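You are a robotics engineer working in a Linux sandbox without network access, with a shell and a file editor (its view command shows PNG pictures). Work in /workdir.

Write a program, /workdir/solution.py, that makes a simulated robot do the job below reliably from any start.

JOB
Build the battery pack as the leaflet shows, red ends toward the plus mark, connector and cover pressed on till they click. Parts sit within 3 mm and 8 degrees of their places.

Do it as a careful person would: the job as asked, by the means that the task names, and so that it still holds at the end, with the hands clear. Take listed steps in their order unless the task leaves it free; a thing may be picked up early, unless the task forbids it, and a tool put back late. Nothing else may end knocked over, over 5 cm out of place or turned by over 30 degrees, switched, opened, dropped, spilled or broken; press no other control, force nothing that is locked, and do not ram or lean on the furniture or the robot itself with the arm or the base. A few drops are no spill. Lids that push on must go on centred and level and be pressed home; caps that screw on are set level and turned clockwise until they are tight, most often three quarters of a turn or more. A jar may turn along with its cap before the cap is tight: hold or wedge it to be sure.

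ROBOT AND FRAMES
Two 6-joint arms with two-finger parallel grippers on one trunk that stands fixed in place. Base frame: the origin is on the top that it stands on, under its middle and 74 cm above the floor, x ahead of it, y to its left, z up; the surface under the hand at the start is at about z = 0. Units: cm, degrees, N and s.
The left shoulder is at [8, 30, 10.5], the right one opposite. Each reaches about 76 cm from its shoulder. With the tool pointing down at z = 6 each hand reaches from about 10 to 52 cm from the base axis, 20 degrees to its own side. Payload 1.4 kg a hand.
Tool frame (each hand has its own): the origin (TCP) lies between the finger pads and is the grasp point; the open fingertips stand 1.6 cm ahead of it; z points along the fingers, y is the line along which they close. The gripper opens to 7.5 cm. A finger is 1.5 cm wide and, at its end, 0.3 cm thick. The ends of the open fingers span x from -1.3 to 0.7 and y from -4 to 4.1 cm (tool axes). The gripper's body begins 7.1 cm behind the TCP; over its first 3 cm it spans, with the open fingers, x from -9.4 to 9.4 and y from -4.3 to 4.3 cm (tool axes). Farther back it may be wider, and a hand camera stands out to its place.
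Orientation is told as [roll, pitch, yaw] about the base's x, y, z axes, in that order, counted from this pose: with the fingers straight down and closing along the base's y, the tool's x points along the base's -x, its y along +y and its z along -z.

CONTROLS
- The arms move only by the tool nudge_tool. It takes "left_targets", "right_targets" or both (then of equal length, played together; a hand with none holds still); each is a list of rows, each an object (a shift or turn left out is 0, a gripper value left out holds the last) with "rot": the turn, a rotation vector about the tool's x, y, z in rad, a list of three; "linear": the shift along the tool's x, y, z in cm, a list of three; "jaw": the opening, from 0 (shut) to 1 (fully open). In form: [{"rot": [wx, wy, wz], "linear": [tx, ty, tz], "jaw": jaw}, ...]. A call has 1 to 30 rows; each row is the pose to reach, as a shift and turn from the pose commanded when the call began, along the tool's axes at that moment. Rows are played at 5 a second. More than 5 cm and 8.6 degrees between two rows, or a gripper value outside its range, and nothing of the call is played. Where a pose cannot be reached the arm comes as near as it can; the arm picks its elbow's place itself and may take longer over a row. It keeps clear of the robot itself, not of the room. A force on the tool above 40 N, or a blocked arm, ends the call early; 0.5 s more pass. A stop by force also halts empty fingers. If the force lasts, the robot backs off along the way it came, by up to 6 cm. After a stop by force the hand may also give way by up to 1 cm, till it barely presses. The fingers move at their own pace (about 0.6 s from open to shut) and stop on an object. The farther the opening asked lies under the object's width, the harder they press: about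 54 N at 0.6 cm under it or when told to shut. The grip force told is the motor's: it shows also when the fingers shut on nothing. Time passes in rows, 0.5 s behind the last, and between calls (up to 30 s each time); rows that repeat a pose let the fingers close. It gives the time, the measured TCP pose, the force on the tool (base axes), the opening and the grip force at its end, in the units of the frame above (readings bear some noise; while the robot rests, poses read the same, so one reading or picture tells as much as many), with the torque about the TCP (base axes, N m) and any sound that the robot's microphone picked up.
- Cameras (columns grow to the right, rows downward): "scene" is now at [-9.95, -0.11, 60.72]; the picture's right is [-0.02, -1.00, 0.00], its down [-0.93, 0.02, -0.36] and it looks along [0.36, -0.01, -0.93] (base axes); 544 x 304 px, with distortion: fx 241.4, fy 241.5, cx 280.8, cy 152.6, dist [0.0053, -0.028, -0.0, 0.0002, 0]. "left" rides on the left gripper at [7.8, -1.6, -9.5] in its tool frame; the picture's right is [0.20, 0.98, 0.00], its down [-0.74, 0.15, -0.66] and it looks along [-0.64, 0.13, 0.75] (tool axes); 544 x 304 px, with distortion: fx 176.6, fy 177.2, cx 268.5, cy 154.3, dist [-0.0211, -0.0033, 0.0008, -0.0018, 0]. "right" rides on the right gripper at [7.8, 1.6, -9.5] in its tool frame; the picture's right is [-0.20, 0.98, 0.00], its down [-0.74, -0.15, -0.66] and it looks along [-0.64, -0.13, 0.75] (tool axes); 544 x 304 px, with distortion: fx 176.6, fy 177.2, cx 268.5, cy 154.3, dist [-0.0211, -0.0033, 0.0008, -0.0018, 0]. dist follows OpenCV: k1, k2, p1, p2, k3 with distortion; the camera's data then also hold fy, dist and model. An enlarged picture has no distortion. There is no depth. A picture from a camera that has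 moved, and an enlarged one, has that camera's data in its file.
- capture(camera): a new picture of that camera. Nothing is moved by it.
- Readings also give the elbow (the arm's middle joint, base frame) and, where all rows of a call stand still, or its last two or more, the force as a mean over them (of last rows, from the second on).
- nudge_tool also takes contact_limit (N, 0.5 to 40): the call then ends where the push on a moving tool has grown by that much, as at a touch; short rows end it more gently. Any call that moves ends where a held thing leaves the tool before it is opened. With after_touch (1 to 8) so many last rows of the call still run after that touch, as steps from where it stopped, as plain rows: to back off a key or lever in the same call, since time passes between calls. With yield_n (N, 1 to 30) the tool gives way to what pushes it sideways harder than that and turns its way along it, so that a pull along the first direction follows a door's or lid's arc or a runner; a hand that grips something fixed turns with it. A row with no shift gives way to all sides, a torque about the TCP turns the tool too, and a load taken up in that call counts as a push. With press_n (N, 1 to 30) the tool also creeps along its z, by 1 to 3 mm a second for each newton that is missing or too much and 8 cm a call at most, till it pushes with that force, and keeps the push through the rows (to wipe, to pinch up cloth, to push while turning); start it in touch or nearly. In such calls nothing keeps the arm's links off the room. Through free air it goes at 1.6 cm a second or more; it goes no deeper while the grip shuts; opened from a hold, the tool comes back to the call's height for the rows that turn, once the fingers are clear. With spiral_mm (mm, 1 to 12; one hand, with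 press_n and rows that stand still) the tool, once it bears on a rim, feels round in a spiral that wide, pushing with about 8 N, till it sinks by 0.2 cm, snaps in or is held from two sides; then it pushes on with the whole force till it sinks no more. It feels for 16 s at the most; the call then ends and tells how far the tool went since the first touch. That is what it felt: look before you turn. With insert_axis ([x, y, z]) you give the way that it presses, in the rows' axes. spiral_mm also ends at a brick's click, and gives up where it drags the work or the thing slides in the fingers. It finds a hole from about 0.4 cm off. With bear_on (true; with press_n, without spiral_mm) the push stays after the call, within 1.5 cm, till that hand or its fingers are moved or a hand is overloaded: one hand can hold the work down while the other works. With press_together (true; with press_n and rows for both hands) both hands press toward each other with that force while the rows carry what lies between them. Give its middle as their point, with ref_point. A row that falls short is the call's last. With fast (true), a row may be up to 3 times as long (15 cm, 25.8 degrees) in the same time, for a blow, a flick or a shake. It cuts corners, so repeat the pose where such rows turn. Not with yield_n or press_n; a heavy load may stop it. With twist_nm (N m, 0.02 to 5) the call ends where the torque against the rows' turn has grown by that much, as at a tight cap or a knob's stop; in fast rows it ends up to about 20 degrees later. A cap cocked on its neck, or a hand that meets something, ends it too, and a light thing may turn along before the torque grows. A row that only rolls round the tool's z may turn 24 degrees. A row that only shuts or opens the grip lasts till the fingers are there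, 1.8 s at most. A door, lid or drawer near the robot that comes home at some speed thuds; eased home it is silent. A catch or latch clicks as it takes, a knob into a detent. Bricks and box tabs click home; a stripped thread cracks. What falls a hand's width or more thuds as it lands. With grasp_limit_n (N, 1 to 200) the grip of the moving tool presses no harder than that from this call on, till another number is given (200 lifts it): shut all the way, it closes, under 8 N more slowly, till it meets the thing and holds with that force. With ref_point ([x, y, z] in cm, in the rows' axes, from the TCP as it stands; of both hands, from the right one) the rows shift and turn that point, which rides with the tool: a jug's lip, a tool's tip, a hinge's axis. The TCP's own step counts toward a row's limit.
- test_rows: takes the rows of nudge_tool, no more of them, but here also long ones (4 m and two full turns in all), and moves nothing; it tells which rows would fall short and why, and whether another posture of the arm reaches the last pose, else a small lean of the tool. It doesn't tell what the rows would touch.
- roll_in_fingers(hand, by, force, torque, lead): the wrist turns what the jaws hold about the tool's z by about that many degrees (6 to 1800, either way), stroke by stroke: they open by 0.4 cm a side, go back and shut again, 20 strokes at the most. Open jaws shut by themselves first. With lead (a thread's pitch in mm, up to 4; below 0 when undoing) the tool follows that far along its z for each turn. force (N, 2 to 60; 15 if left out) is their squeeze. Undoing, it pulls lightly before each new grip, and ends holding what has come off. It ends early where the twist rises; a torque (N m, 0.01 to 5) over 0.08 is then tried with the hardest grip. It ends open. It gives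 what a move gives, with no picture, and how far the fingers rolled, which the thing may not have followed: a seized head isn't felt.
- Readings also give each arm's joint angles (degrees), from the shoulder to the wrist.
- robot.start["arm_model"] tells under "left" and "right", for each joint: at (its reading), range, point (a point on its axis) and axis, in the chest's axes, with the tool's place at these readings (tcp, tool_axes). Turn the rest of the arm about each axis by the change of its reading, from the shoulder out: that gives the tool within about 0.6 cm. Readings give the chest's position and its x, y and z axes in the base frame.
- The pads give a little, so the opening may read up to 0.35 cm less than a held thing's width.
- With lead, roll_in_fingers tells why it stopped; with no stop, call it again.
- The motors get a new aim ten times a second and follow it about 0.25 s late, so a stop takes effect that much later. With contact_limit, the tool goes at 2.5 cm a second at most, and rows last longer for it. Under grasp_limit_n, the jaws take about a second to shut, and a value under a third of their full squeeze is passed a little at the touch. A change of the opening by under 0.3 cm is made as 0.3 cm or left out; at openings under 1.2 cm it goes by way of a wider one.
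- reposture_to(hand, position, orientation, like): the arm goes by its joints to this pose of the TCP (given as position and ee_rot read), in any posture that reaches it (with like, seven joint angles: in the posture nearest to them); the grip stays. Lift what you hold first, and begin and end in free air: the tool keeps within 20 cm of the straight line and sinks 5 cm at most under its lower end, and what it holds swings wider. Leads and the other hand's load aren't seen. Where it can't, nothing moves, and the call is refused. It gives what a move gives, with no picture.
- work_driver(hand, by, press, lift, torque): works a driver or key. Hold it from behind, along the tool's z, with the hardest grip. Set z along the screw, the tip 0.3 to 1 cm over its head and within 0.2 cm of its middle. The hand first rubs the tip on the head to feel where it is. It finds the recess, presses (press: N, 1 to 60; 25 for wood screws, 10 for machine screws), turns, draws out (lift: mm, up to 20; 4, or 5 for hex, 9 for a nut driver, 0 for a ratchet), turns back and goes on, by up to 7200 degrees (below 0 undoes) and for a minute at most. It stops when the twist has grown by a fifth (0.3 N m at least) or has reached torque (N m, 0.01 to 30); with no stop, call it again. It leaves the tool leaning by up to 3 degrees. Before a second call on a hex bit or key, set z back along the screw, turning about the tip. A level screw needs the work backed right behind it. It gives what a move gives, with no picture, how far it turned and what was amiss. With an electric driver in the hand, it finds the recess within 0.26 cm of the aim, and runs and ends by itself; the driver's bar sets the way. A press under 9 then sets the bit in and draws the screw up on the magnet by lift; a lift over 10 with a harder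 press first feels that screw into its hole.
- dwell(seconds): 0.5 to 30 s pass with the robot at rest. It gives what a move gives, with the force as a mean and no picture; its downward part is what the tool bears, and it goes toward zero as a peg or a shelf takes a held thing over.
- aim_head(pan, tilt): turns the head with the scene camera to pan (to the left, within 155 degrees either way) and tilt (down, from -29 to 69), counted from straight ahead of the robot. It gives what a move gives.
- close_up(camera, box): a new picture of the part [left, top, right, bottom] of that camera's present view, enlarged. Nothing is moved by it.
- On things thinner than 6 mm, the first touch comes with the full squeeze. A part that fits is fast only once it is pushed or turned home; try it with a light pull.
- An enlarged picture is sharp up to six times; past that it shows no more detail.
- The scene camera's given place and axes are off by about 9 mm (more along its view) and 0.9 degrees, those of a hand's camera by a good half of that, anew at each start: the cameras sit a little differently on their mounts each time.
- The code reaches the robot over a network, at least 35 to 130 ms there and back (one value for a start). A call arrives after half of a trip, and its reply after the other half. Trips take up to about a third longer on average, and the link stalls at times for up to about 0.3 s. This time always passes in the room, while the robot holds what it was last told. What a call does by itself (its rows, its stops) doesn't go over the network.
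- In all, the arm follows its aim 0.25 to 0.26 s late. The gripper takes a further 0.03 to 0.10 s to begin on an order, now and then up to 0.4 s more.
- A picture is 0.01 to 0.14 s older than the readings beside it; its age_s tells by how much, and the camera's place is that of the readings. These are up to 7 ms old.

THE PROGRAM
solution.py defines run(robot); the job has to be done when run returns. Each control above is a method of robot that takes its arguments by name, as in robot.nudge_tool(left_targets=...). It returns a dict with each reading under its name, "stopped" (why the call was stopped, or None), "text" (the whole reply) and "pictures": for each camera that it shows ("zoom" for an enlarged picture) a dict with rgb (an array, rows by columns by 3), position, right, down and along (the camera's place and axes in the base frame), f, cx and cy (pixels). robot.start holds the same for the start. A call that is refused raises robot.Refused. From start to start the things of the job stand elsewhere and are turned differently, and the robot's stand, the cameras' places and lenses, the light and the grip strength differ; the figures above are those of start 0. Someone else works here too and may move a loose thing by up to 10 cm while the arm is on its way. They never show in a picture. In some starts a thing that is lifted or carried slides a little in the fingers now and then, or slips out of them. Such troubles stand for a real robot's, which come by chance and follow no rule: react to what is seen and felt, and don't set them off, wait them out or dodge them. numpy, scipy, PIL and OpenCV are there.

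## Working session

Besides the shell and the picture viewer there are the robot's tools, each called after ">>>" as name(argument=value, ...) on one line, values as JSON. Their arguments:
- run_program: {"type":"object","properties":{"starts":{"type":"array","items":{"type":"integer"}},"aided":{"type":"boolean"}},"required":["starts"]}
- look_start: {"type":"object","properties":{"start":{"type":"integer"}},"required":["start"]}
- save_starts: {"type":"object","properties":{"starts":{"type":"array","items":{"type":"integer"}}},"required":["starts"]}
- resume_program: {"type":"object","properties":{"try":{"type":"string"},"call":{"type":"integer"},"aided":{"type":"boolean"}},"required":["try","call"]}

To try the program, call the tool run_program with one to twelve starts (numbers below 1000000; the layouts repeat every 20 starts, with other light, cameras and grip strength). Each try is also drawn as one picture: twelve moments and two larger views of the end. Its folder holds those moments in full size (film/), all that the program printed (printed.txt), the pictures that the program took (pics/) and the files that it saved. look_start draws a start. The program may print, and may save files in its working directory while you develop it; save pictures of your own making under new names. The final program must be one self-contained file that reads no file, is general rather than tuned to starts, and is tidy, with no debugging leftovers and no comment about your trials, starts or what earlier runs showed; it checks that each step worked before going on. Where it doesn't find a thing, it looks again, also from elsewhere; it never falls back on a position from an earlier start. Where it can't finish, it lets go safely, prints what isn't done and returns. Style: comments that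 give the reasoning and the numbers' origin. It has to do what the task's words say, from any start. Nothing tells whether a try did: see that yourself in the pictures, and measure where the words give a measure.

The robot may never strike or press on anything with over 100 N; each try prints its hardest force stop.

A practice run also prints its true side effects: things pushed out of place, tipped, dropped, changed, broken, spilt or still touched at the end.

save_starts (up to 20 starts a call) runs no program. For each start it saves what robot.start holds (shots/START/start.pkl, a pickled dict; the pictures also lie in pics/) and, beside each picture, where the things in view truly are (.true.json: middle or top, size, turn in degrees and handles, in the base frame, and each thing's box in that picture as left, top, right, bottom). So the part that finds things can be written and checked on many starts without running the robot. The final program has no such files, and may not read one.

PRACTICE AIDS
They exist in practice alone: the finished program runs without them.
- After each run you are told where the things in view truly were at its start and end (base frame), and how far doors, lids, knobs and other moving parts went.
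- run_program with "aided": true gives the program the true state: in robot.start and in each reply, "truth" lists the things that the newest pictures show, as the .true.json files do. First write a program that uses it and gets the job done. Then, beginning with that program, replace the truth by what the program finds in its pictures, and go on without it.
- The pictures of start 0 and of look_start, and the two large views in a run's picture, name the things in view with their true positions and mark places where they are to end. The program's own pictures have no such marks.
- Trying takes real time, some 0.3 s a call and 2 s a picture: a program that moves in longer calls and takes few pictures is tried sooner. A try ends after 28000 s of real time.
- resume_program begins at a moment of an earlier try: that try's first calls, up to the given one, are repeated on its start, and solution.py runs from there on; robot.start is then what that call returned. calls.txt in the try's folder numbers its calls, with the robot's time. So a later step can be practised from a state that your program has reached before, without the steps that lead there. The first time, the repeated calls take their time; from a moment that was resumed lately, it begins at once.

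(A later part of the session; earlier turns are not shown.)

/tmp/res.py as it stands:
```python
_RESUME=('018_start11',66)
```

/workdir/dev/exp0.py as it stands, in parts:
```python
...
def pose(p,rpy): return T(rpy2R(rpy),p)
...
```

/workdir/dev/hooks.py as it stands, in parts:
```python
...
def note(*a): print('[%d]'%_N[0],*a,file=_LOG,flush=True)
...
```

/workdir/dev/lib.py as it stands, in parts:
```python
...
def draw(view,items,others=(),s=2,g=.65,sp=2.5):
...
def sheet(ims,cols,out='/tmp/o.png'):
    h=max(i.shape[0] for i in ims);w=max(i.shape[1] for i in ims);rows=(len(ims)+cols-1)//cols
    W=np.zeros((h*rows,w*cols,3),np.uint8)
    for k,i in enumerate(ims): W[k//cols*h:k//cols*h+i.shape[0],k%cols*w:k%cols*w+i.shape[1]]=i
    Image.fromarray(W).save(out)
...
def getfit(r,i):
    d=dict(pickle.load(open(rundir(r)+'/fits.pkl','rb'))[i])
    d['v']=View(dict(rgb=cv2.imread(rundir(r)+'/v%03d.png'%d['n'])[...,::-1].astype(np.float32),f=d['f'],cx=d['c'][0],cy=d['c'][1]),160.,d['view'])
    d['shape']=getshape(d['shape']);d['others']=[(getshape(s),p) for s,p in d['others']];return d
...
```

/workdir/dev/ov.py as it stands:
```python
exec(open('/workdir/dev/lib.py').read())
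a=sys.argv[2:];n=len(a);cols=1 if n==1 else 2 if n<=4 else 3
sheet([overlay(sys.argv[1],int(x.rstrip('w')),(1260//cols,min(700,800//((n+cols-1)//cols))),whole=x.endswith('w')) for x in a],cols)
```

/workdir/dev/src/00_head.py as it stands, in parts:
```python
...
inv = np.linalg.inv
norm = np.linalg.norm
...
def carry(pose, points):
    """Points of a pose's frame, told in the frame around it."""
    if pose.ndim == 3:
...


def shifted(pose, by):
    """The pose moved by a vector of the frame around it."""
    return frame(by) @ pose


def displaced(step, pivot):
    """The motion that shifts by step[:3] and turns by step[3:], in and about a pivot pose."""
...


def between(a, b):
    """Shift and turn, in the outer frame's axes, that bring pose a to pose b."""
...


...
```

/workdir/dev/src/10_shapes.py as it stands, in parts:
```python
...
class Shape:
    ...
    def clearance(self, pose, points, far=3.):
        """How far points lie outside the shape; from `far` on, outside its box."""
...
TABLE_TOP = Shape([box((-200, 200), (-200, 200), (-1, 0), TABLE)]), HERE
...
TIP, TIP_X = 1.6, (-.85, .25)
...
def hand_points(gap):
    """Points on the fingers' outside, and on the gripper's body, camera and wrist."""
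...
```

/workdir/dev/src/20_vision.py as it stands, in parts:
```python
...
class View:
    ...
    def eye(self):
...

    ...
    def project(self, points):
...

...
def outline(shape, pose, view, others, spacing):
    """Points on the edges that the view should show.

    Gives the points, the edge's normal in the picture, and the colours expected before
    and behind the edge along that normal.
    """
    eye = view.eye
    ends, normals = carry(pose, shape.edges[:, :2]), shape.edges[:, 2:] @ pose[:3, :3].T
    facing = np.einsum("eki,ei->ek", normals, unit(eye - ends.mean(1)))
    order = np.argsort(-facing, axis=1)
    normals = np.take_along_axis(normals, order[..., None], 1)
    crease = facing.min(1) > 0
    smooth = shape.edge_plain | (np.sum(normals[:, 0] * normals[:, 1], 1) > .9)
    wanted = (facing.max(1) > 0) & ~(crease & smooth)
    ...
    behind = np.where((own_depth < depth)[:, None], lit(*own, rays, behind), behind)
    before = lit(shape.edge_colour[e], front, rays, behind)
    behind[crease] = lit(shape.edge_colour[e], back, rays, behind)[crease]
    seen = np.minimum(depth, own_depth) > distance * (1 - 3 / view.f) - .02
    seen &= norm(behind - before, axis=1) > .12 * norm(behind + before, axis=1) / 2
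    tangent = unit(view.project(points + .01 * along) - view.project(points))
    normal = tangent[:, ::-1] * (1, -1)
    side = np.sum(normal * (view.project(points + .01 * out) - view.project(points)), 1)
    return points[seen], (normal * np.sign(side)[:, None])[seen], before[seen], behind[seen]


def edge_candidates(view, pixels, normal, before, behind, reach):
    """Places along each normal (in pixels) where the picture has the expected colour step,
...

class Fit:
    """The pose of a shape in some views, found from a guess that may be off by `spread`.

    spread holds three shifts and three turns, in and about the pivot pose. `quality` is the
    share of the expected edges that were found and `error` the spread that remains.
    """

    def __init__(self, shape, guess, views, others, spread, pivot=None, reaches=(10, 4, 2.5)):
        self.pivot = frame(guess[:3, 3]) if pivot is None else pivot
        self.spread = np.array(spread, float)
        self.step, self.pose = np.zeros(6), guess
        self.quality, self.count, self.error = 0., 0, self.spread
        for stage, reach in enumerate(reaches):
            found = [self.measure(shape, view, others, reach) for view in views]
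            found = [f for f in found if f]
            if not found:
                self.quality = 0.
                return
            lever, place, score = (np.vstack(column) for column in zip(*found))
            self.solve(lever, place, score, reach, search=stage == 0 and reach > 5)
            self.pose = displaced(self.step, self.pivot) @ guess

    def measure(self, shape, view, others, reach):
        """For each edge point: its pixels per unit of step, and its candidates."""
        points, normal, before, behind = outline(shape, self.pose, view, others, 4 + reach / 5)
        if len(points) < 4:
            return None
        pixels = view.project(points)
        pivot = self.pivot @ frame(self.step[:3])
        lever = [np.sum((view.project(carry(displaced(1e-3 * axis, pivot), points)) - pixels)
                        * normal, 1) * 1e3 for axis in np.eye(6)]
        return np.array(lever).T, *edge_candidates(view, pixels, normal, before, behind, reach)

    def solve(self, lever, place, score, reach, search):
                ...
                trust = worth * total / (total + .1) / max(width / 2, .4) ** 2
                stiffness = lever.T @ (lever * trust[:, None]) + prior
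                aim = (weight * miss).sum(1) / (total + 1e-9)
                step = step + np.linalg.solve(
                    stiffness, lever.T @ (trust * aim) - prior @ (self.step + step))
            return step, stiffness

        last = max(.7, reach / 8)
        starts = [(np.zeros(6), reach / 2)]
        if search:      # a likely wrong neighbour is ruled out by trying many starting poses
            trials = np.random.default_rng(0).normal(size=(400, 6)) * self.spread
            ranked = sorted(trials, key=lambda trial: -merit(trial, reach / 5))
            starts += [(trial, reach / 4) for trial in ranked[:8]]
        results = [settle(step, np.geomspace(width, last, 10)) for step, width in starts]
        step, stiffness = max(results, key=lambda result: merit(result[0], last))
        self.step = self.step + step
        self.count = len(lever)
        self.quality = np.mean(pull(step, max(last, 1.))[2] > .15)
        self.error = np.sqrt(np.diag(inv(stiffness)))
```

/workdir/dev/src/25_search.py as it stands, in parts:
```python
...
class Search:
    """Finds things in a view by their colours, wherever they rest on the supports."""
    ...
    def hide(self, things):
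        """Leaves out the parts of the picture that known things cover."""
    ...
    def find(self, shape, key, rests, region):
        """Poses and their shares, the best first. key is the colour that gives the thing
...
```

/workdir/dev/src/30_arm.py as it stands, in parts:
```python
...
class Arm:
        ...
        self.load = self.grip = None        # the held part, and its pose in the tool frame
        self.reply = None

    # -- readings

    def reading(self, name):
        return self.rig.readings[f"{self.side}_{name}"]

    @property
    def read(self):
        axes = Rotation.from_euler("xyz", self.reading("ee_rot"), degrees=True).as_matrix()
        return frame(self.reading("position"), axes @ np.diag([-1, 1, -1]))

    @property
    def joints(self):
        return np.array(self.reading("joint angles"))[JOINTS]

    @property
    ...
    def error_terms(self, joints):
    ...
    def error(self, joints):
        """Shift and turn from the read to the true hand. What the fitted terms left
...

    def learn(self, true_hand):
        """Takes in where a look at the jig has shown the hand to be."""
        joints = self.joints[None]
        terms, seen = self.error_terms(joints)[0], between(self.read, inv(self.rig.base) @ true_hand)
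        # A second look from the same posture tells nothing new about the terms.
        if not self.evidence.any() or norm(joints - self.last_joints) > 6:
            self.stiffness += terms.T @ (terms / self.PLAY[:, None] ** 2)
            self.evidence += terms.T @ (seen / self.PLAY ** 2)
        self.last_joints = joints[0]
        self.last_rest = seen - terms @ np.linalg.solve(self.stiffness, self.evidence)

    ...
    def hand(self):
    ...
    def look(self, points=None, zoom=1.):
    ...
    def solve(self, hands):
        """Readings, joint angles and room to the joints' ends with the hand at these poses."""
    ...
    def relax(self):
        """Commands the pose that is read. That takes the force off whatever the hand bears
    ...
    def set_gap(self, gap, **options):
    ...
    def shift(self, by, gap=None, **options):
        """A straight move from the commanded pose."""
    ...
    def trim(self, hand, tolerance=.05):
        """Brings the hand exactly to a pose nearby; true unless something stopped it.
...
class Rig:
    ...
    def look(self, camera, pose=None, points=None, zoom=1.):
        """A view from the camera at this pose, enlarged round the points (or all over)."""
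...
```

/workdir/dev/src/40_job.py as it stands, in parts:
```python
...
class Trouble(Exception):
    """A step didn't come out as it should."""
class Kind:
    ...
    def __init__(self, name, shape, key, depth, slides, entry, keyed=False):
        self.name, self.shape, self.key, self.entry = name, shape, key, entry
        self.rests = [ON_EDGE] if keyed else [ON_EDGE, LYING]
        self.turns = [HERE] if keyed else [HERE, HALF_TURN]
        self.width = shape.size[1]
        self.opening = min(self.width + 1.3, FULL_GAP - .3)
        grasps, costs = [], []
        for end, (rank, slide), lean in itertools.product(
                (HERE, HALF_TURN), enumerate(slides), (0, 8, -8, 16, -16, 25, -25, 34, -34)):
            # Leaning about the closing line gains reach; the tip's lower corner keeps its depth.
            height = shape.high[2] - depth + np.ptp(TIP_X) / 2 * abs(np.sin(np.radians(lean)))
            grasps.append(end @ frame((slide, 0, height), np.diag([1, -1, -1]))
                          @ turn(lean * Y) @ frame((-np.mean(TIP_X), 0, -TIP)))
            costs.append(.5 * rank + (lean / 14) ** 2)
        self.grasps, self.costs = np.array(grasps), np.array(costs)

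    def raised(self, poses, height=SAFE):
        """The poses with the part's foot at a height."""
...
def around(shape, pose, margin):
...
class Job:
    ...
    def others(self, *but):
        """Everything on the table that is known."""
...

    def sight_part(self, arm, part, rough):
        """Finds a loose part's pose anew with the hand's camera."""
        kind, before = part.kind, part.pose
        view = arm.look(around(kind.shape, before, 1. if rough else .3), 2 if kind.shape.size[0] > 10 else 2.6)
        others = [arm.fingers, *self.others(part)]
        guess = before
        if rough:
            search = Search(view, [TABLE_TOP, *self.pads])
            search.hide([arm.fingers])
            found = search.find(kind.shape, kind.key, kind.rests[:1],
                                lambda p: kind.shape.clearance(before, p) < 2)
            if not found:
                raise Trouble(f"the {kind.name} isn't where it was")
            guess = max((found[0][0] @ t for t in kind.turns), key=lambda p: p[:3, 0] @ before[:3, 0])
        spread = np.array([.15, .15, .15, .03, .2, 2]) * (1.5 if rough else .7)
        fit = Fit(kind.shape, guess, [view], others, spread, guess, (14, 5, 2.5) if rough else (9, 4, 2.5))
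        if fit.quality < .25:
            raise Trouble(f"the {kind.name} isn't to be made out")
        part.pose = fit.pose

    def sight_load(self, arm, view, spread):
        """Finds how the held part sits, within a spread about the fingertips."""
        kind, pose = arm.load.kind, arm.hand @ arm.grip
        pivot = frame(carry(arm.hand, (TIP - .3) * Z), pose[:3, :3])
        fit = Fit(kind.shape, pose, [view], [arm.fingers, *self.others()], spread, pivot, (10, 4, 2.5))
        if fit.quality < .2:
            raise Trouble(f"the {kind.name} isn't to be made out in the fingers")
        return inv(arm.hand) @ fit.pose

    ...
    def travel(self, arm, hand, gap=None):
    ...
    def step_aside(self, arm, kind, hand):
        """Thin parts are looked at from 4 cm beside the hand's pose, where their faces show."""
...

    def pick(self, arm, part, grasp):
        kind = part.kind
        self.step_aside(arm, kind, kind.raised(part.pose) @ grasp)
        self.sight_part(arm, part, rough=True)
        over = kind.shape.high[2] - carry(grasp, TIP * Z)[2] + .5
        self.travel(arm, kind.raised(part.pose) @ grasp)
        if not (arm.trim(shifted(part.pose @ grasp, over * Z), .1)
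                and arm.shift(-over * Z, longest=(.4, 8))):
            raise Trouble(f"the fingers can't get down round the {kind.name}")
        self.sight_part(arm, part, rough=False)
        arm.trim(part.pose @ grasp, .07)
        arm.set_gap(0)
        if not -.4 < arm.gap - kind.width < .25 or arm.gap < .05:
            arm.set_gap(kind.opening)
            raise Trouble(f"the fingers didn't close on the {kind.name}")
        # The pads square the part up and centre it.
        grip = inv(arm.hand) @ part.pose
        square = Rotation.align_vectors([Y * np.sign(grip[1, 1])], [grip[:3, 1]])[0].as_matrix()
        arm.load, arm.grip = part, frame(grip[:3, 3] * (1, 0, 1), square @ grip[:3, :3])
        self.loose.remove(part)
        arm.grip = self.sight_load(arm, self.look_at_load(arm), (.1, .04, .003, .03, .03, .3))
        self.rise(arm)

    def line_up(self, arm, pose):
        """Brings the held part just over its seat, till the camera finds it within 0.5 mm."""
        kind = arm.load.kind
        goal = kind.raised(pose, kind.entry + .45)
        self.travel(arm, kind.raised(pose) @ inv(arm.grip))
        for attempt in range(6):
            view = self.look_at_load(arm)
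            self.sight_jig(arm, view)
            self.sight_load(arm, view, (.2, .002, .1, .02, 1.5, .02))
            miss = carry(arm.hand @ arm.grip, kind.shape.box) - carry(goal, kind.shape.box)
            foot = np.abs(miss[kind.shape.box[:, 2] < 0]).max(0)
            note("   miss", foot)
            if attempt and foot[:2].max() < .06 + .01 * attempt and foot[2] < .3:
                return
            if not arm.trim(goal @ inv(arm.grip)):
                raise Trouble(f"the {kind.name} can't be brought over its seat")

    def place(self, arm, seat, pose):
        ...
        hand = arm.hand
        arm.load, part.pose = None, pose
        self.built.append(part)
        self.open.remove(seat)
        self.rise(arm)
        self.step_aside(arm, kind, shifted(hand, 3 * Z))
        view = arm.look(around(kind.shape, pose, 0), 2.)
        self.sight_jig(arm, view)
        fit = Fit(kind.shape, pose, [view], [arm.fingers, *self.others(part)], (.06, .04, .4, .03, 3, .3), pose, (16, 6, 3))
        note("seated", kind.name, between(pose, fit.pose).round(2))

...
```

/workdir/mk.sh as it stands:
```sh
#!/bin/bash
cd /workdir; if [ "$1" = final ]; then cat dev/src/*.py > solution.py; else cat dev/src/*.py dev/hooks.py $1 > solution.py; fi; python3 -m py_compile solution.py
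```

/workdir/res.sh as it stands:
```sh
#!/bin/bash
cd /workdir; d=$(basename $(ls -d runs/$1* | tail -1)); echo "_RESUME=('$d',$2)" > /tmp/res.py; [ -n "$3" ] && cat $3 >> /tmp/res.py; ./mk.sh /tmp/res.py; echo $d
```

View /tmp/o.png

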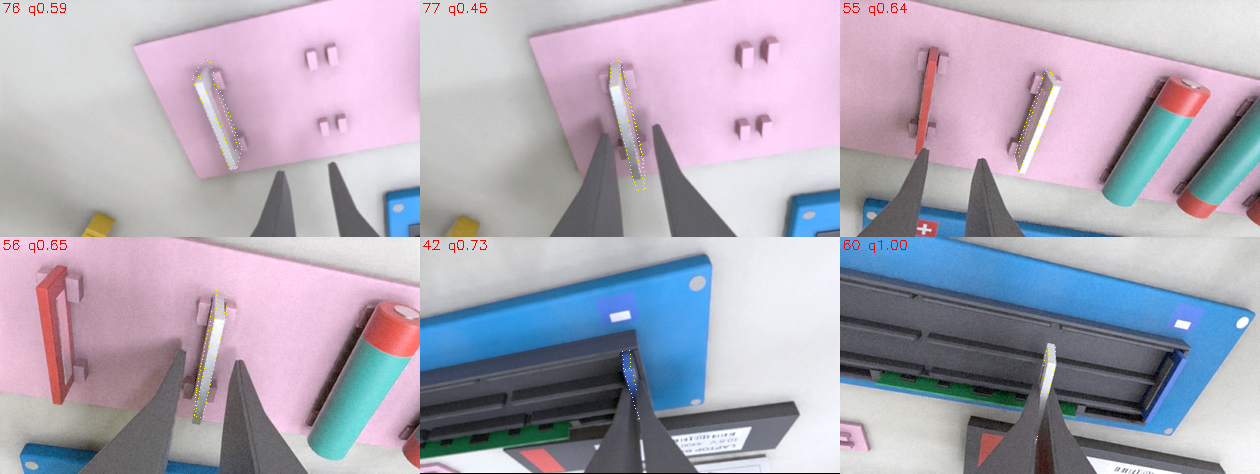

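```bash
cd /workdir && python3 - <<'E'
p='dev/src/20_vision.py';s=open(p).read()
s=s.replace("""    Gives the points, the edge's normal in the picture, and the colours expected before
    and behind the edge along that normal.
""","""    Gives the points, the edge's normal in the picture, the colours expected before and
    behind the edge along that normal, and whether it is a crease between two seen faces.
""")
s=s.replace("return points[seen], (normal * np.sign(side)[:, None])[seen], before[seen], behind[seen]","return [a[seen] for a in (points, normal * np.sign(side)[:, None], before, behind, crease)]")
s=s.replace("""    share of the expected edges that were found and `error` the spread that remains.
""","""    share of the expected edges that were found and `error` the spread that remains.
    Blur and glare swell an outline, which would make a thin part seem much nearer; so that
    swelling is a seventh unknown.
""")
s=s.replace("""        self.spread = np.array(spread, float)
        self.step, self.pose = np.zeros(6), guess""","""        self.spread = np.append(spread, SWELL)
        self.step, self.pose = np.zeros(7), guess""")
s=s.replace("self.pose = displaced(self.step, self.pivot) @ guess","self.pose = displaced(self.step[:6], self.pivot) @ guess")
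s=s.replace("points, normal, before, behind = outline(shape, self.pose, view, others, 4 + reach / 5)","points, normal, before, behind, crease = outline(shape, self.pose, view, others, 4 + reach / 5)")
s=s.replace("""        return np.array(lever).T, *edge_candidates(view, pixels, normal, before, behind, reach)""","""        lever.append(~crease * view.f / norm(points - view.eye, axis=1))
        pixels = pixels + normal * (lever[6] * self.step[6])[:, None]
        return np.array(lever).T, *edge_candidates(view, pixels, normal, before, behind, reach)""")
s=s.replace("starts = [(np.zeros(6), reach / 2)]","starts = [(np.zeros(7), reach / 2)]").replace("size=(400, 6)","size=(400, 7)")
s=s.replace("class Fit:","SWELL = .03\n\n\nclass Fit:")
open(p,'w').write(s)
E
cat > /tmp/t.py <<'E'
exec(open('/workdir/dev/lib.py').read())
for r,ids in (('019',(0,1,15,16,42,43,69,70)),('022',(10,11,31,32,55,56,76,77))):
  for i in ids:
    d=getfit(r,i);out=[]
    for SWELL in (1e-4,.015,.03):
        g=d['guess'].copy()
        # start from the support's height, along the ray
        z0=(1.4 if d['shape'].size[0]<5 else .9)-(.22 if r=='019' else 0);ray=g[:3,3]-d['v'].eye;g[:3,3]+=ray*(z0-g[2,3])/ray[2]
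        f=Fit(d['shape'],g,[d['v']],d['others'],(.22,.22,.22,.03,.2,3),g,(14,5,2.5))
        out.append('z%+.2f e%.2f sw%+.3f q%.2f'%(f.pose[2,3]-z0,f.error[2],f.step[6],f.quality))
    print(r,i,d['shape'].colours[0],' | '.join(out))
E
OMP_NUM_THREADS=1 python3 /tmp/t.py
```

```text
019 0 [0.35 0.5  1.04] z+0.09 e0.03 sw-0.000 q0.76 | z+0.21 e0.05 sw-0.012 q0.79 | z+0.21 e0.05 sw-0.012 q0.79
019 1 [0.35 0.5  1.04] z+1.19 e0.06 sw+0.000 q0.50 | z+0.07 e0.03 sw+0.035 q0.54 | z+0.12 e0.04 sw+0.036 q0.52
019 15 [1.15 1.2  1.3 ] z+0.24 e0.03 sw+0.000 q0.63 | z+0.12 e0.04 sw+0.012 q0.62 | z+0.11 e0.04 sw+0.015 q0.62
019 16 [1.15 1.2  1.3 ] z-0.38 e0.07 sw+0.000 q0.75 | z+0.09 e0.11 sw-0.035 q0.68 | z+0.96 e0.08 sw-0.066 q0.64
019 42 [1.15 1.2  1.3 ] z+0.65 e0.03 sw+0.000 q0.56 | z+0.61 e0.05 sw+0.018 q0.56 | z+0.60 e0.05 sw+0.017 q0.56
019 43 [1.15 1.2  1.3 ] z-0.71 e0.05 sw+0.000 q0.62 | z+0.03 e0.12 sw+0.057 q0.42 | z-0.15 e0.12 sw+0.080 q0.52
019 69 [1.02 0.32 0.31] z+0.02 e0.04 sw+0.000 q0.44 | z-0.15 e0.05 sw+0.043 q0.48 | z-0.17 e0.06 sw+0.046 q0.51
019 70 [1.02 0.32 0.31] z-0.08 e0.11 sw+0.000 q0.30 | z+0.13 e0.18 sw-0.010 q0.28 | z+0.42 e0.18 sw+0.048 q0.28
022 10 [0.33 0.58 0.44] z-0.34 e0.03 sw-0.000 q0.61 | z-0.14 e0.03 sw-0.029 q0.62 | z-0.12 e0.03 sw-0.030 q0.62
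022 11 [0.33 0.58 0.44] z-0.25 e0.02 sw-0.000 q0.62 | z-0.19 e0.03 sw-0.015 q0.59 | z-0.19 e0.03 sw-0.015 q0.59
022 31 [0.35 0.5  1.04] z-0.10 e0.03 sw+0.000 q0.76 | z-0.19 e0.06 sw+0.008 q0.83 | z-0.19 e0.06 sw+0.008 q0.83
022 32 [0.35 0.5  1.04] z-0.04 e0.03 sw+0.000 q0.36 | z-0.22 e0.06 sw+0.076 q0.44 | z-0.26 e0.06 sw+0.084 q0.45
022 55 [1.15 1.2  1.3 ] z+0.08 e0.04 sw-0.000 q0.64 | z+0.14 e0.05 sw-0.007 q0.64 | z+0.14 e0.05 sw-0.007 q0.63
022 56 [1.15 1.2  1.3 ] z-0.40 e0.07 sw-0.000 q0.65 | z+0.47 e0.13 sw+0.066 q0.43 | z+0.44 e0.16 sw-0.032 q0.62
022 76 [1.15 1.2  1.3 ] z+0.74 e0.04 sw+0.000 q0.59 | z+0.68 e0.05 sw+0.033 q0.63 | z+0.64 e0.05 sw+0.036 q0.63
022 77 [1.15 1.2  1.3 ] z+1.48 e0.06 sw+0.000 q0.48 | z+0.04 e0.13 sw+0.048 q0.54 | z-0.14 e0.12 sw+0.055 q0.56
```

```bash
cd /workdir && cat > /tmp/t.py <<'E'
exec(open('/workdir/dev/lib.py').read())
ims=[]
for r,i in (('022',76),('022',55),('022',31),('022',77)):
    d=getfit(r,i);v=d['v'];u=v.project(carry(d['pose'],d['shape'].box));lo=(u.min(0)-14).astype(int);hi=(u.max(0)+14).astype(int);s=4
    a=draw(v,[(d['shape'],d['pose'])],d['others'],s=s,sp=3,g=1.)[lo[1]*s:hi[1]*s,lo[0]*s:hi[0]*s]
    ims.append(a)
sheet(ims,4)
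E
OMP_NUM_THREADS=1 python3 /tmp/t.py
```

```text
(no output)
```

View /tmp/o.png

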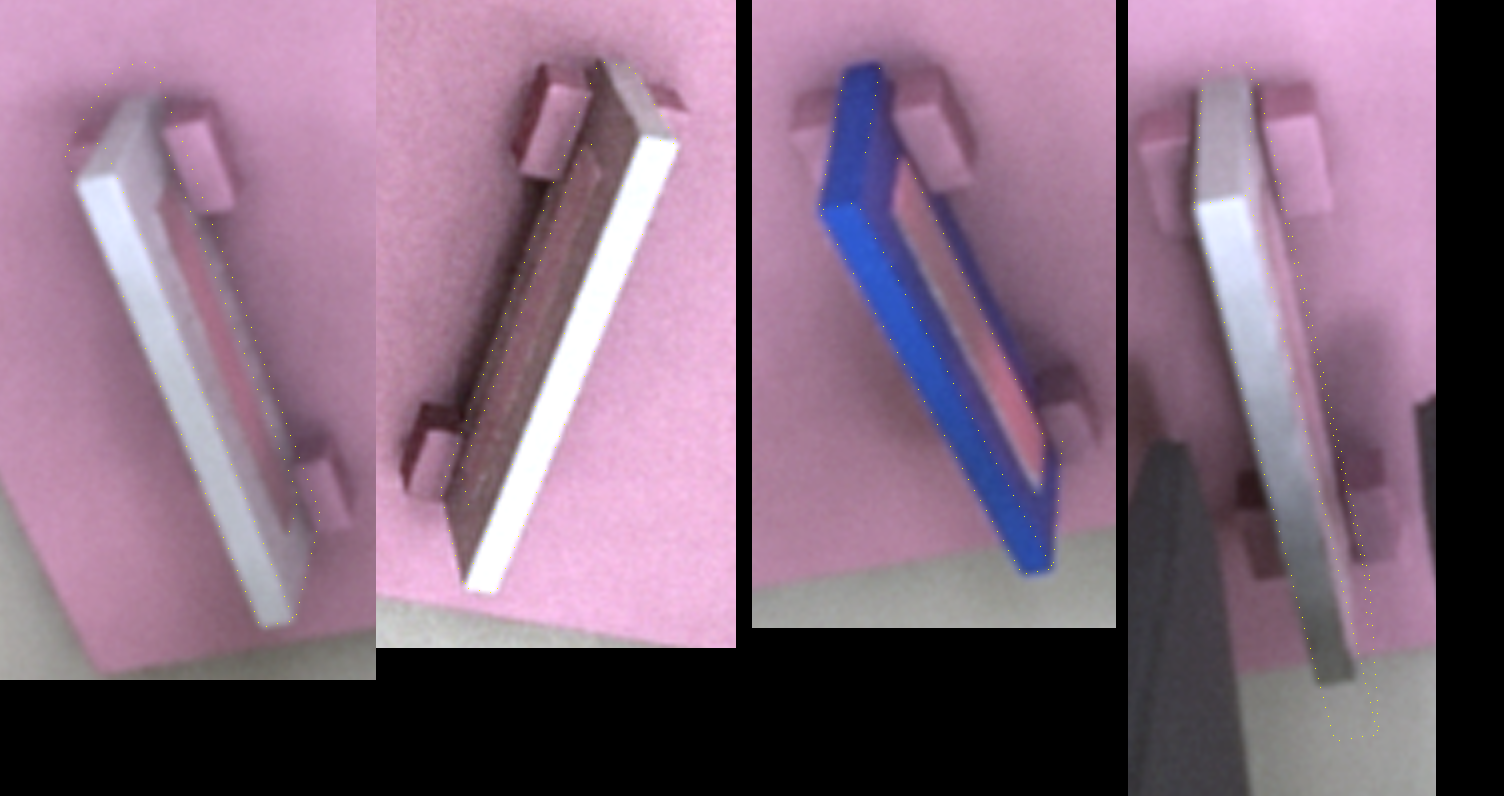

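```bash
cd /workdir && python3 - <<'E'
p='dev/src/20_vision.py';s=open(p).read()
s=s.replace("SWELL = .03\n\n\n","").replace("np.append(spread, SWELL)","np.append(spread, .02)")
open(p,'w').write(s)
p='dev/src/30_arm.py';s=open(p).read()
a=s.index("    def learn(self");b=s.index("    @property\n    def hand(self)")
s=s[:a]+'''    def learn(self, true_hand, shown=1):
        """Takes in where the hand has been found to be; shown picks out some of the six values."""
        joints = self.joints[None]
        terms, seen = self.error_terms(joints)[0], between(self.read, inv(self.rig.base) @ true_hand)
        # A second look from the same posture tells nothing new about the terms.
        if not self.evidence.any() or norm(joints - self.last_joints) > 6:
            self.stiffness += terms.T @ (terms * (shown / self.PLAY ** 2)[:, None])
            self.evidence += terms.T @ (seen * shown / self.PLAY ** 2)
        self.last_joints = joints[0]
        self.last_rest = seen - terms @ np.linalg.solve(self.stiffness, self.evidence)

'''+s[b:]
open(p,'w').write(s)
p='dev/src/40_job.py';s=open(p).read()
a=s.index("    def sight_part(self");b=s.index("    def sight_load(self")
s=s[:a]+'''    def sight_part(self, arm, part, view):
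        """Finds a loose part's pose anew in a view of the hand's camera."""
        kind, before = part.kind, part.pose
        search = Search(view, [TABLE_TOP, *self.pads])
        search.hide([arm.fingers])
        found = search.find(kind.shape, kind.key, kind.rests[:1],
                            lambda p: kind.shape.clearance(before, p) < 2)
        if not found:
            raise Trouble(f"the {kind.name} isn't where it was")
        guess = max((found[0][0] @ t for t in kind.turns), key=lambda p: p[:3, 0] @ before[:3, 0])
        fit = Fit(kind.shape, guess, [view], [arm.fingers, *self.others(part)],
                  (.2, .2, .003 if kind.small else .2, .03, .2, 3), guess, (12, 5, 2.5))
        if fit.quality < .25:
            raise Trouble(f"the {kind.name} isn't to be made out")
        part.pose = fit.pose

'''+s[b:]
a=s.index("    def pick(self");b=s.index("        arm.set_gap(0)\n")
s=s[:a]+'''    def sound(self, arm, height):
        """Sets the fingertips lightly on ground of a known height, and learns from it by
        how much the hand stood higher than it was thought to."""
        def over():
            return carry(arm.hand, hand_points(arm.gap)[0])[:, 2].min() - height

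        arm.shift(-(over() + .8) * Z, longest=(.4, 8))
        note("   sound", over(), arm.reading("wrist_force"))
        arm.relax()
        higher = -over()
        note("   sound", higher)
        if higher < -.7:
            raise Trouble("the fingers have met something on their way down")
        arm.learn(shifted(arm.hand, higher * Z), np.eye(6)[2])
        return higher

    def pick(self, arm, part, grasp):
        kind = part.kind
        self.step_aside(arm, kind, kind.raised(part.pose) @ grasp)
        view = arm.look(around(kind.shape, part.pose, 1), 2 if kind.shape.size[0] > 10 else 2.6)
        self.sight_part(arm, part, view)
        over = kind.shape.high[2] - carry(grasp, TIP * Z)[2] + .5
        self.travel(arm, kind.raised(part.pose) @ grasp)
        if not (arm.trim(shifted(part.pose @ grasp, over * Z), .1)
                and arm.shift(-over * Z, longest=(.4, 8))):
            raise Trouble(f"the fingers can't get down round the {kind.name}")
        if kind.small:
            higher = self.sound(arm, carry(part.pose, kind.shape.box)[:, 2].min())
            sight = part.pose[:3, 3] - view.eye
            part.pose = shifted(part.pose, higher * (Z - sight / sight[2]))
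        arm.trim(part.pose @ grasp, .07)
'''+s[b:]
s=s.replace("        self.width = shape.size[1]\n","        self.width, self.small = shape.size[1], shape.size[0] < 5\n")
s=s.replace("(.1, .04, .003, .03, .03, .3))","(.15, .04, .003, .03, .03, .3))")
s=s.replace("""            self.sight_load(arm, view, (.2, .002, .1, .02, 1.5, .02))
""","""            self.sight_load(arm, view, (.2, .002, .003, .02, .02, .02))
""")
s=s.replace("(.06, .04, .4, .03, 3, .3), pose, (16, 6, 3))","(.05, .003, .3, .03, 2, .03), pose, (16, 6, 3))")
open(p,'w').write(s)
E
./res.sh 022 139
```

```text
022_start11
```

>>> resume_program(try="runs/022_start11", call=139, aided=true)

```text
start 11: the program ran to its end; ended at 558 s after 248 calls; force stops 0; side effects: pack connector is still touched; picture: runs/023_start11/film.png
truly, at the start (base frame, cm): battery cell middle [20.9, 22.5, 1.5], turned 90.0 degrees; battery cell middle [20.9, 17.9, 1.5], turned 90.0 degrees; battery cell middle [20.9, 13.3, 1.5], turned 90.0 degrees; battery cell middle [20.9, 8.7, 1.5], turned 90.0 degrees; battery cell middle [20.9, 4.1, 1.5], turned 90.0 degrees; battery cell middle [20.9, -0.5, 1.5], turned 90.0 degrees; blue contact plate middle [20.9, -16.9, 1.4], turned -90.0 degrees; white contact plate middle [20.9, -6.5, 1.4], turned -90.0 degrees; white contact plate middle [20.9, -22.1, 1.4], turned -90.0 degrees; red contact plate middle [20.9, -11.7, 1.4], turned -90.0 degrees; protection board middle [36.1, -25.2, 0.9], turned -128.0 degrees; battery connector middle [27.6, -33.5, 0.8], turned -140.0 degrees; battery cover middle [42.9, 9.9, 0.6], turned -93.0 degrees; lid hinge middle [33.9, 36.0, 1.4], turned 0.0 degrees; lid hinge middle [33.9, 41.0, 1.4], turned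 0.0 degrees; coin cell middle [26.4, 33.0, 1.0], turned -90.0 degrees
truly, at the end (base frame, cm): battery cell middle [31.9, 7.2, 2.1], turned 0.0 degrees; battery cell middle [34.1, 7.0, 2.1], turned 180.0 degrees; battery cell middle [34.0, 0.0, 2.1], turned -180.0 degrees; battery cell middle [31.8, -7.2, 2.1], turned 0.0 degrees; battery cell middle [31.8, 0.0, 2.1], turned 0.0 degrees; battery cell middle [34.0, -7.1, 2.1], turned -180.0 degrees; blue contact plate middle [32.9, 10.7, 2.1], turned -91.0 degrees; white contact plate middle [33.0, 3.6, 2.1], turned -90.0 degrees; white contact plate middle [32.9, -3.6, 2.1], turned -90.0 degrees; red contact plate middle [33.0, -10.6, 2.1], turned -90.0 degrees; protection board middle [35.6, 0.0, 2.1], turned -90.0 degrees; battery connector middle [33.4, -12.3, 2.8], turned -90.0 degrees; battery cover middle [42.9, 9.9, 0.6], turned -93.0 degrees; memory stick middle [19.6, 50.0, 1.0], turned -90.0 degrees; processor middle [26.4, 51.8, 1.0], turned 0.0 degrees; radio card middle [26.4, 45.0, 1.0], turned -90.0 degrees
Trouble("the connector isn't to be made out in the fingers")
```

```bash
cd /workdir && cat runs/023_start11/notes.txt | cut -c1-200 | grep -v "sight_jig\|trim [0-5]\|gap\|  fit.* place" | head -170
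```

```text
[139] plan right white plate [-12.32 -22.1    1.4 ] grasp [-0.3   0.    1.78] [ 0.  0. -1.] seat [-0.36 -3.55  2.1 ]
[139] pick right white plate t=103
[139] park t=103
[142]    fit0 sight_part white plate q0.60 n110 [-0.07 -0.02  0.   -0.03 -0.28  0.61  0.06]
[146]    sound 0.039812954206618456 [1.0, -0.1, 10.8]
[147]    sound -0.09829077152726418
[153]       trim 6 [-0.04 -0.01 -0.09 -0.32  0.13  0.1 ]
[155]    fit1 sight_load white plate q0.56 n72 [ 0.   -0.08 -0.   -0.   -0.    0.73  0.04]
[156] place right white plate t=120
[158]    fit4 sight_load white plate q0.63 n62 [-0.02 -0.   -0.    0.    0.   -0.    0.06]
[158]    miss [0.22 0.08 2.2 ]
[161]    fit7 sight_load white plate q0.67 n58 [-0.02  0.    0.    0.    0.    0.    0.05]
[161]    miss [0.04 0.05 0.05]
[161] left [ 0.04 -0.05  1.4   0.06 -0.14  0.05] [0.5, 0.9, 0.7]
[162] left [ 0.03  0.06  0.05  0.36 -0.43  0.15] [2.2, 0.9, 5.3]
[163] left [ 0.    0.07  0.09  0.36 -0.42  0.15] [-0.5, 0.1, -1.0]
[163] left [ 0.    0.07  0.09  0.36 -0.42  0.15] [-0.5, 0.1, -1.0]
[164]    fit10 sight_load white plate q0.75 n59 [ 0.1   0.    0.35  0.01  2.57 -0.    0.01]
[164] left [-0.07  0.04  0.4   0.35 -3.02  0.18]
[168] seated white plate [ 0.04 -0.    0.03 -0.01 -1.19 -0.01]
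[168] plan right red plate [-12.24 -11.68   1.4 ] grasp [-0.3   0.    1.78] [ 0.  0. -1.] seat [ -0.36 -10.65   2.1 ]
[168] pick right red plate t=133
[170]    fit14 sight_part red plate q0.79 n107 [-0.06  0.02 -0.   -0.02  0.09  0.18 -0.01]
[174]    sound 0.011768224985341358 [0.1, 0.9, 8.6]
[175]    sound -0.07326559774252817
[180]    fit15 sight_load red plate q0.50 n58 [ 0.02  0.05 -0.    0.   -0.    0.65  0.04]
[181] place right red plate t=143
[183]    fit18 sight_load red plate q0.34 n58 [-0.01  0.   -0.   -0.   -0.   -0.    0.03]
[183]    miss [0.13 0.27 2.17]
[189]    fit21 sight_load red plate q0.31 n58 [-0.    0.   -0.    0.   -0.   -0.    0.03]
[189]    miss [0.06 0.08 0.18]
[193]    fit24 sight_load red plate q0.31 n58 [-0.    0.   -0.    0.   -0.   -0.    0.03]
[193]    miss [0.06 0.06 0.02]
[193] left [ 0.06 -0.06  1.34  0.1  -0.12 -0.03] [-1.4, -0.6, -0.4]
[194] left [ 0.14 -0.02  0.02  0.49 -0.51 -0.03] [-0.1, -0.7, 2.1]
[195] left [ 0.13 -0.05  0.07  0.59 -0.52 -0.13] [0.5, 0.8, -0.8]
[195] left [ 0.13 -0.05  0.07  0.59 -0.52 -0.13] [0.5, 0.8, -0.8]
[196]    fit27 sight_load red plate q0.37 n51 [ 0.    0.    0.01 -0.   -0.98 -0.    0.04]
[196] left [ 0.06  0.02  0.06  0.6  -1.5   0.04]
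[200] seated red plate [ 0.04 -0.    0.04 -0.   -1.08 -0.01]
[200] plan right cell [-12.28   8.79   1.39] grasp [0.3  0.   1.27] [ 0.  0. -1.] seat [-1.47 -7.1   2.1 ]
[200] pick right cell t=162
[203]    fit31 sight_part cell q0.37 n142 [ 0.09 -0.19 -0.   -0.    0.15 -0.4   0.05]
[214]    fit32 sight_load cell q0.53 n119 [-0.03  0.04  0.   -0.    0.02  0.67  0.04]
[215] place right cell t=174
[217]    fit35 sight_load cell q0.43 n119 [-0.01 -0.    0.   -0.    0.01 -0.01  0.06]
[217]    miss [0.21 0.18 0.76]
[223]       trim 6 [-0.    0.02  0.02  0.1  -0.05  0.11]
[224]    fit38 sight_load cell q0.41 n119 [-0.01  0.    0.   -0.    0.01  0.    0.06]
[224]    miss [0.03 0.07 0.  ]
[224] left [ 0.02 -0.06  2.24 -0.05 -0.06 -0.23] [0.1, 0.1, -0.5]
[225] left [ 0.05  0.05  0.84  0.44 -0.45 -0.11] [-0.1, 0.5, 0.4]
[226] left [ 0.05  0.03  0.85  0.44 -0.45 -0.11] [0.2, 0.4, 0.4]
[227]    ! nudge_tool the right tool went since the first touch: [0.05, 0.0, -0.01]
[228] left [ 0.13  0.09  0.33  0.84 -0.63 -0.7 ] [-1.1, -2.1, -0.6]
[229]    fit41 sight_load cell q0.42 n96 [-0.02 -0.    0.03 -0.    1.87 -0.    0.09]
[229] left [ 0.16  0.05  0.41  2.52 -0.58 -0.68]
[233] seated cell [ 0.   -0.04 -0.01  0.08 -0.   -0.  ]
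[233] plan right cell [-12.28   4.18   1.39] grasp [0.3  0.   1.27] [ 0.  0. -1.] seat [-1.47  0.    2.1 ]
[233] pick right cell t=212
[235]    fit45 sight_part cell q0.41 n141 [ 0.18 -0.08  0.32 -0.   -0.   -0.34 -0.02]
[241]    fit46 sight_load cell q0.68 n129 [ 0.04 -0.03 -0.   -0.   -0.    0.57 -0.02]
[242] place right cell t=221
[244]    fit49 sight_load cell q0.43 n128 [-0.01  0.    0.   -0.    0.   -0.    0.01]
[244]    miss [0.19 0.12 1.05]
[251]       trim 6 [-0.08  0.05  0.01  0.12  0.12  0.13]
[252]    fit52 sight_load cell q0.50 n128 [-0.  0.  0. -0. -0.  0.  0.]
[252]    miss [0.1  0.02 0.06]
[258]       trim 6 [ 0.   -0.01  0.03 -0.16  0.02  0.17]
[259]    fit55 sight_load cell q0.48 n128 [-0.  0.  0. -0.  0.  0.  0.]
[259]    miss [0.07 0.03 0.05]
[259] left [-0.07  0.03  2.2   0.11  0.03 -0.08] [0.0, 0.9, -1.1]
[260] left [-0.09  0.03  0.61  0.43 -0.16 -0.08] [0.4, 1.0, 0.4]
[261] left [-0.1   0.02  0.62  0.43 -0.16 -0.08] [-0.1, 0.6, -0.2]
[261] left [-0.1   0.02  0.62  0.43 -0.16 -0.08] [-0.1, 0.6, -0.2]
[262]    fit58 sight_load cell q0.53 n108 [-0.    0.   -0.07 -0.   -0.29 -0.01  0.04]
[262] left [-0.06  0.02  0.55  0.03 -0.08 -0.15]
[266] seated cell [-0.   -0.07 -0.09 -1.6   0.    0.01]
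[266] plan left cell [-12.26  22.6    1.39] grasp [-0.07  0.    1.37] [-0.14  0.   -0.99] seat [-1.47  7.1   2.1 ]
[266] pick left cell t=246
[266] park t=246
[269]    fit62 sight_part cell q0.49 n117 [-0.06 -0.07 -0.27  0.    0.35 -1.04  0.1 ]
[275]    fit63 sight_load cell q0.50 n103 [-0.04  0.02 -0.    0.   -0.    0.32  0.01]
[276] place left cell t=262
[278]    fit66 sight_load cell q0.27 n111 [-0.01 -0.    0.   -0.   -0.01 -0.    0.05]
[278]    miss [0.06 0.06 1.15]
[281]    fit69 sight_load cell q0.27 n108 [ 0.08 -0.    0.    0.   -0.    0.01  0.07]
[281]    miss [0.08 0.08 0.06]
[286]    fit72 sight_load cell q0.26 n111 [-0.02 -0.    0.   -0.   -0.    0.    0.06]
[286]    miss [0.02 0.01 0.1 ]
[286] left [ 0.   -0.    2.14  0.02 -0.2  -0.18] [-0.5, -0.9, 0.1]
[287] left [-0.   -0.02  0.45 -0.09 -0.29 -0.1 ] [0.7, -0.3, 1.8]
[288] left [-0.02 -0.03  0.48 -0.08 -0.3  -0.1 ] [0.2, 0.6, 0.1]
[288] left [-0.02 -0.03  0.48 -0.08 -0.3  -0.1 ] [0.2, 0.6, 0.1]
[289]    fit75 sight_load cell q0.46 n87 [ 0.01 -0.    0.09 -0.   -2.09  0.    0.06]
[289] left [ 0.02 -0.03  0.55 -2.15 -0.22 -0.16]
[293] seated cell [ 0.    0.16 -0.11  2.24 -0.    0.03]
[293] plan right cell [-12.26  13.41   1.39] grasp [0.73 0.   1.27] [-0.28  0.   -0.96] seat [0.73 0.   2.1 ]
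[293] pick right cell t=281
[293] park t=281
[297]    fit79 sight_part cell q0.40 n155 [ 0.18 -0.07  0.2   0.    0.74  0.2  -0.01]
[303]    fit80 sight_load cell q0.59 n123 [-0.09  0.    0.   -0.    0.02  0.17  0.01]
[304] place right cell t=295
[306]    fit83 sight_load cell q0.50 n123 [-0.01  0.    0.    0.   -0.01 -0.    0.03]
[306]    miss [0.29 0.04 0.99]
[310]    fit86 sight_load cell q0.45 n122 [-0.01  0.    0.    0.   -0.    0.    0.03]
[310]    miss [0.02 0.03 0.01]
[310] left [-0.02  0.04  2.24 -0.13 -0.06  0.02] [-0.8, 1.1, -0.6]
[311] left [ 0.04  0.06  0.62  0.17 -0.25  0.06] [0.5, 0.2, 0.4]
[312] left [ 0.06  0.03  0.67  0.16 -0.35  0.03] [1.7, 2.4, -0.1]
[312] left [ 0.06  0.03  0.67  0.16 -0.35  0.03] [1.7, 2.4, -0.1]
[313]    fit89 sight_load cell q0.47 n96 [ 0.14 -0.    0.07 -0.   -0.49 -0.01  0.04]
[313] left [ 0.09 -0.15  0.72 -0.48 -0.25 -0.13]
[317] seated cell [ 0.   -0.11 -0.04 -0.52  0.   -0.  ]
[317] plan right cell [-12.06  -0.41   0.89] grasp [0.3  0.   1.27] [ 0.  0. -1.] seat [ 0.73 -7.1   2.1 ]
[317] pick right cell t=311
[319]    fit93 sight_part cell q0.41 n133 [ 0.03 -0.08 -0.24 -0.   -0.32  0.7   0.13]
[326]    fit94 sight_load cell q0.53 n117 [-0.16  0.03  0.    0.    0.01 -0.43 -0.  ]
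[327] place right cell t=322
[329]    fit97 sight_load cell q0.42 n116 [-0.06  0.    0.   -0.    0.01 -0.01  0.05]
[329]    miss [0.27 0.2  1.07]
[333]    fit100 sight_load cell q0.42 n114 [-0.05  0.    0.   -0.    0.01  0.    0.05]
[333]    miss [0.04 0.01 0.07]
[333] left [-0.04  0.01  2.18 -0.1   0.21  0.06] [-1.6, -1.0, 0.1]
[334] left [ 0.05  0.13  0.57 -0.    0.02  0.06] [-1.4, -1.3, 3.2]
[335] left [0.06 0.09 0.61 0.09 0.11 0.07] [-0.3, 0.1, -0.3]
[335] left [0.06 0.09 0.61 0.09 0.11 0.07] [-0.3, 0.1, -0.3]
[336]    fit103 sight_load cell q0.42 n102 [ 0.02  0.    0.12 -0.    1.03  0.    0.07]
[336] left [ 0.07  0.05  0.72  0.94  0.09 -0.03]
[340] seated cell [-0.   -0.01 -0.01  0.41 -0.    0.  ]
[340] plan left cell [-12.01  18.16   0.89] grasp [-0.95  0.    1.44] [ 0.28  0.   -0.96] seat [0.73 7.1  2.1 ]
[340] pick left cell t=338
[340] park t=338
[343]    fit107 sight_part cell q0.68 n114 [-0.03  0.04 -0.4   0.   -0.07 -0.46  0.11]
[349]    fit108 sight_load cell q0.79 n95 [ 0.03 -0.06  0.   -0.   -0.01  0.24  0.03]
[350] place left cell t=352
[352]    fit111 sight_load cell q0.45 n80 [-0.    0.01  0.    0.    0.    0.02  0.06]
[352]    miss [0.18 0.07 1.33]
[356]    fit114 sight_load cell q0.34 n80 [-0.01 -0.    0.   -0.   -0.   -0.    0.04]
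[356]    miss [0.04 0.05 0.05]
[356] left [-0.04 -0.05  2.19 -0.12  0.14  0.06] [0.3, 0.9, 0.2]
[357] left [ 0.05 -0.06  0.51 -0.14 -0.03  0.01] [1.0, 0.2, -0.4]
[358] left [ 0.06 -0.02  0.49  0.06 -0.04  0.  ] [-0.1, 0.0, -0.3]
[358] left [ 0.06 -0.02  0.49  0.06 -0.04  0.  ] [-0.1, 0.0, -0.3]
[359]    fit117 sight_load cell q0.67 n99 [-0.01  0.01  0.13  0.    1.09  0.01  0.06]
[359] left [ 0.14  0.02  0.6   1.05 -0.09  0.12]
[363] seated cell [ 0.   -0.03 -0.31  1.02 -0.   -0.02]
[363] plan right connector [ -5.63 -33.62   0.8 ] grasp [0.3 0.  1.7] [ 0.  0. -1.] seat [  0.   -12.35   2.  ]
[363] pick right connector t=367
[363] park t=367
[367]    fit121 sight_part connector q0.46 n144 [ 0.1  -0.06 -0.    0.    0.13  1.87 -0.02]
[371]    sound -0.07090787067375137 [0.9, 0.4, 9.1]
[372]    sound 0.031567859908718354
[376]    fit122 sight_load connector q0.21 n119 [ 0.04 -0.01 -0.    0.   -0.    0.08 -0.03]
[377] place right connector t=381
[379]    fit125 sight_load connector q0.22 n119 [ 0.02 -0.   -0.    0.   -0.    0.   -0.01]
[379]    miss [0.13 0.09 2.67]
[386]       trim 6 [-0.04 -0.03  0.05 -0.01  0.   -0.05]
[387]    fit128 sight_load connector q0.16 n119 [ 0.02  0.   -0.    0.   -0.    0.   -0.01]
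[387] Traceback (most recent call last):
  File "solution.py", line 1487, in run
    try: _run(robot)
         ~~~~^^^^^^^
  File "solution.py", line 1416, in run
    Job(robot).build()
    ~~~~~~~~~~~~~~~~^^
  File "solution.py", line 1411, in build
    self.place(arm, seat, pose)
    ~~~~~~~~~~^^^^^^^^^^^^^^^^^
  File "solution.py", line 1452, in g
```

View /workdir/runs/023_start11/film.png

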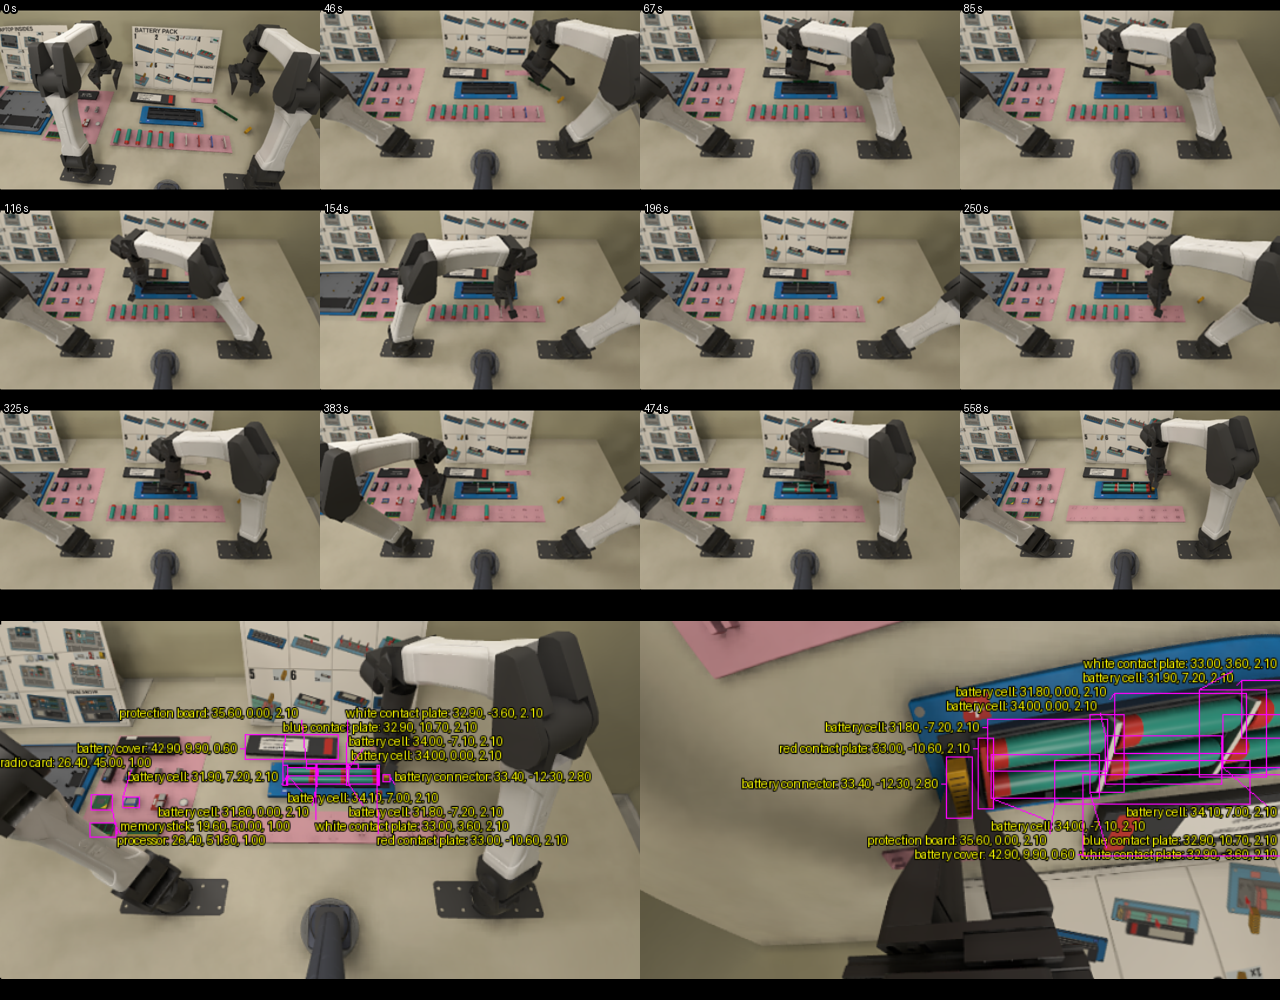

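```bash
cd /workdir && python3 dev/ov.py 023 121 122 128 62 69 107
```

```text
(no output)
```

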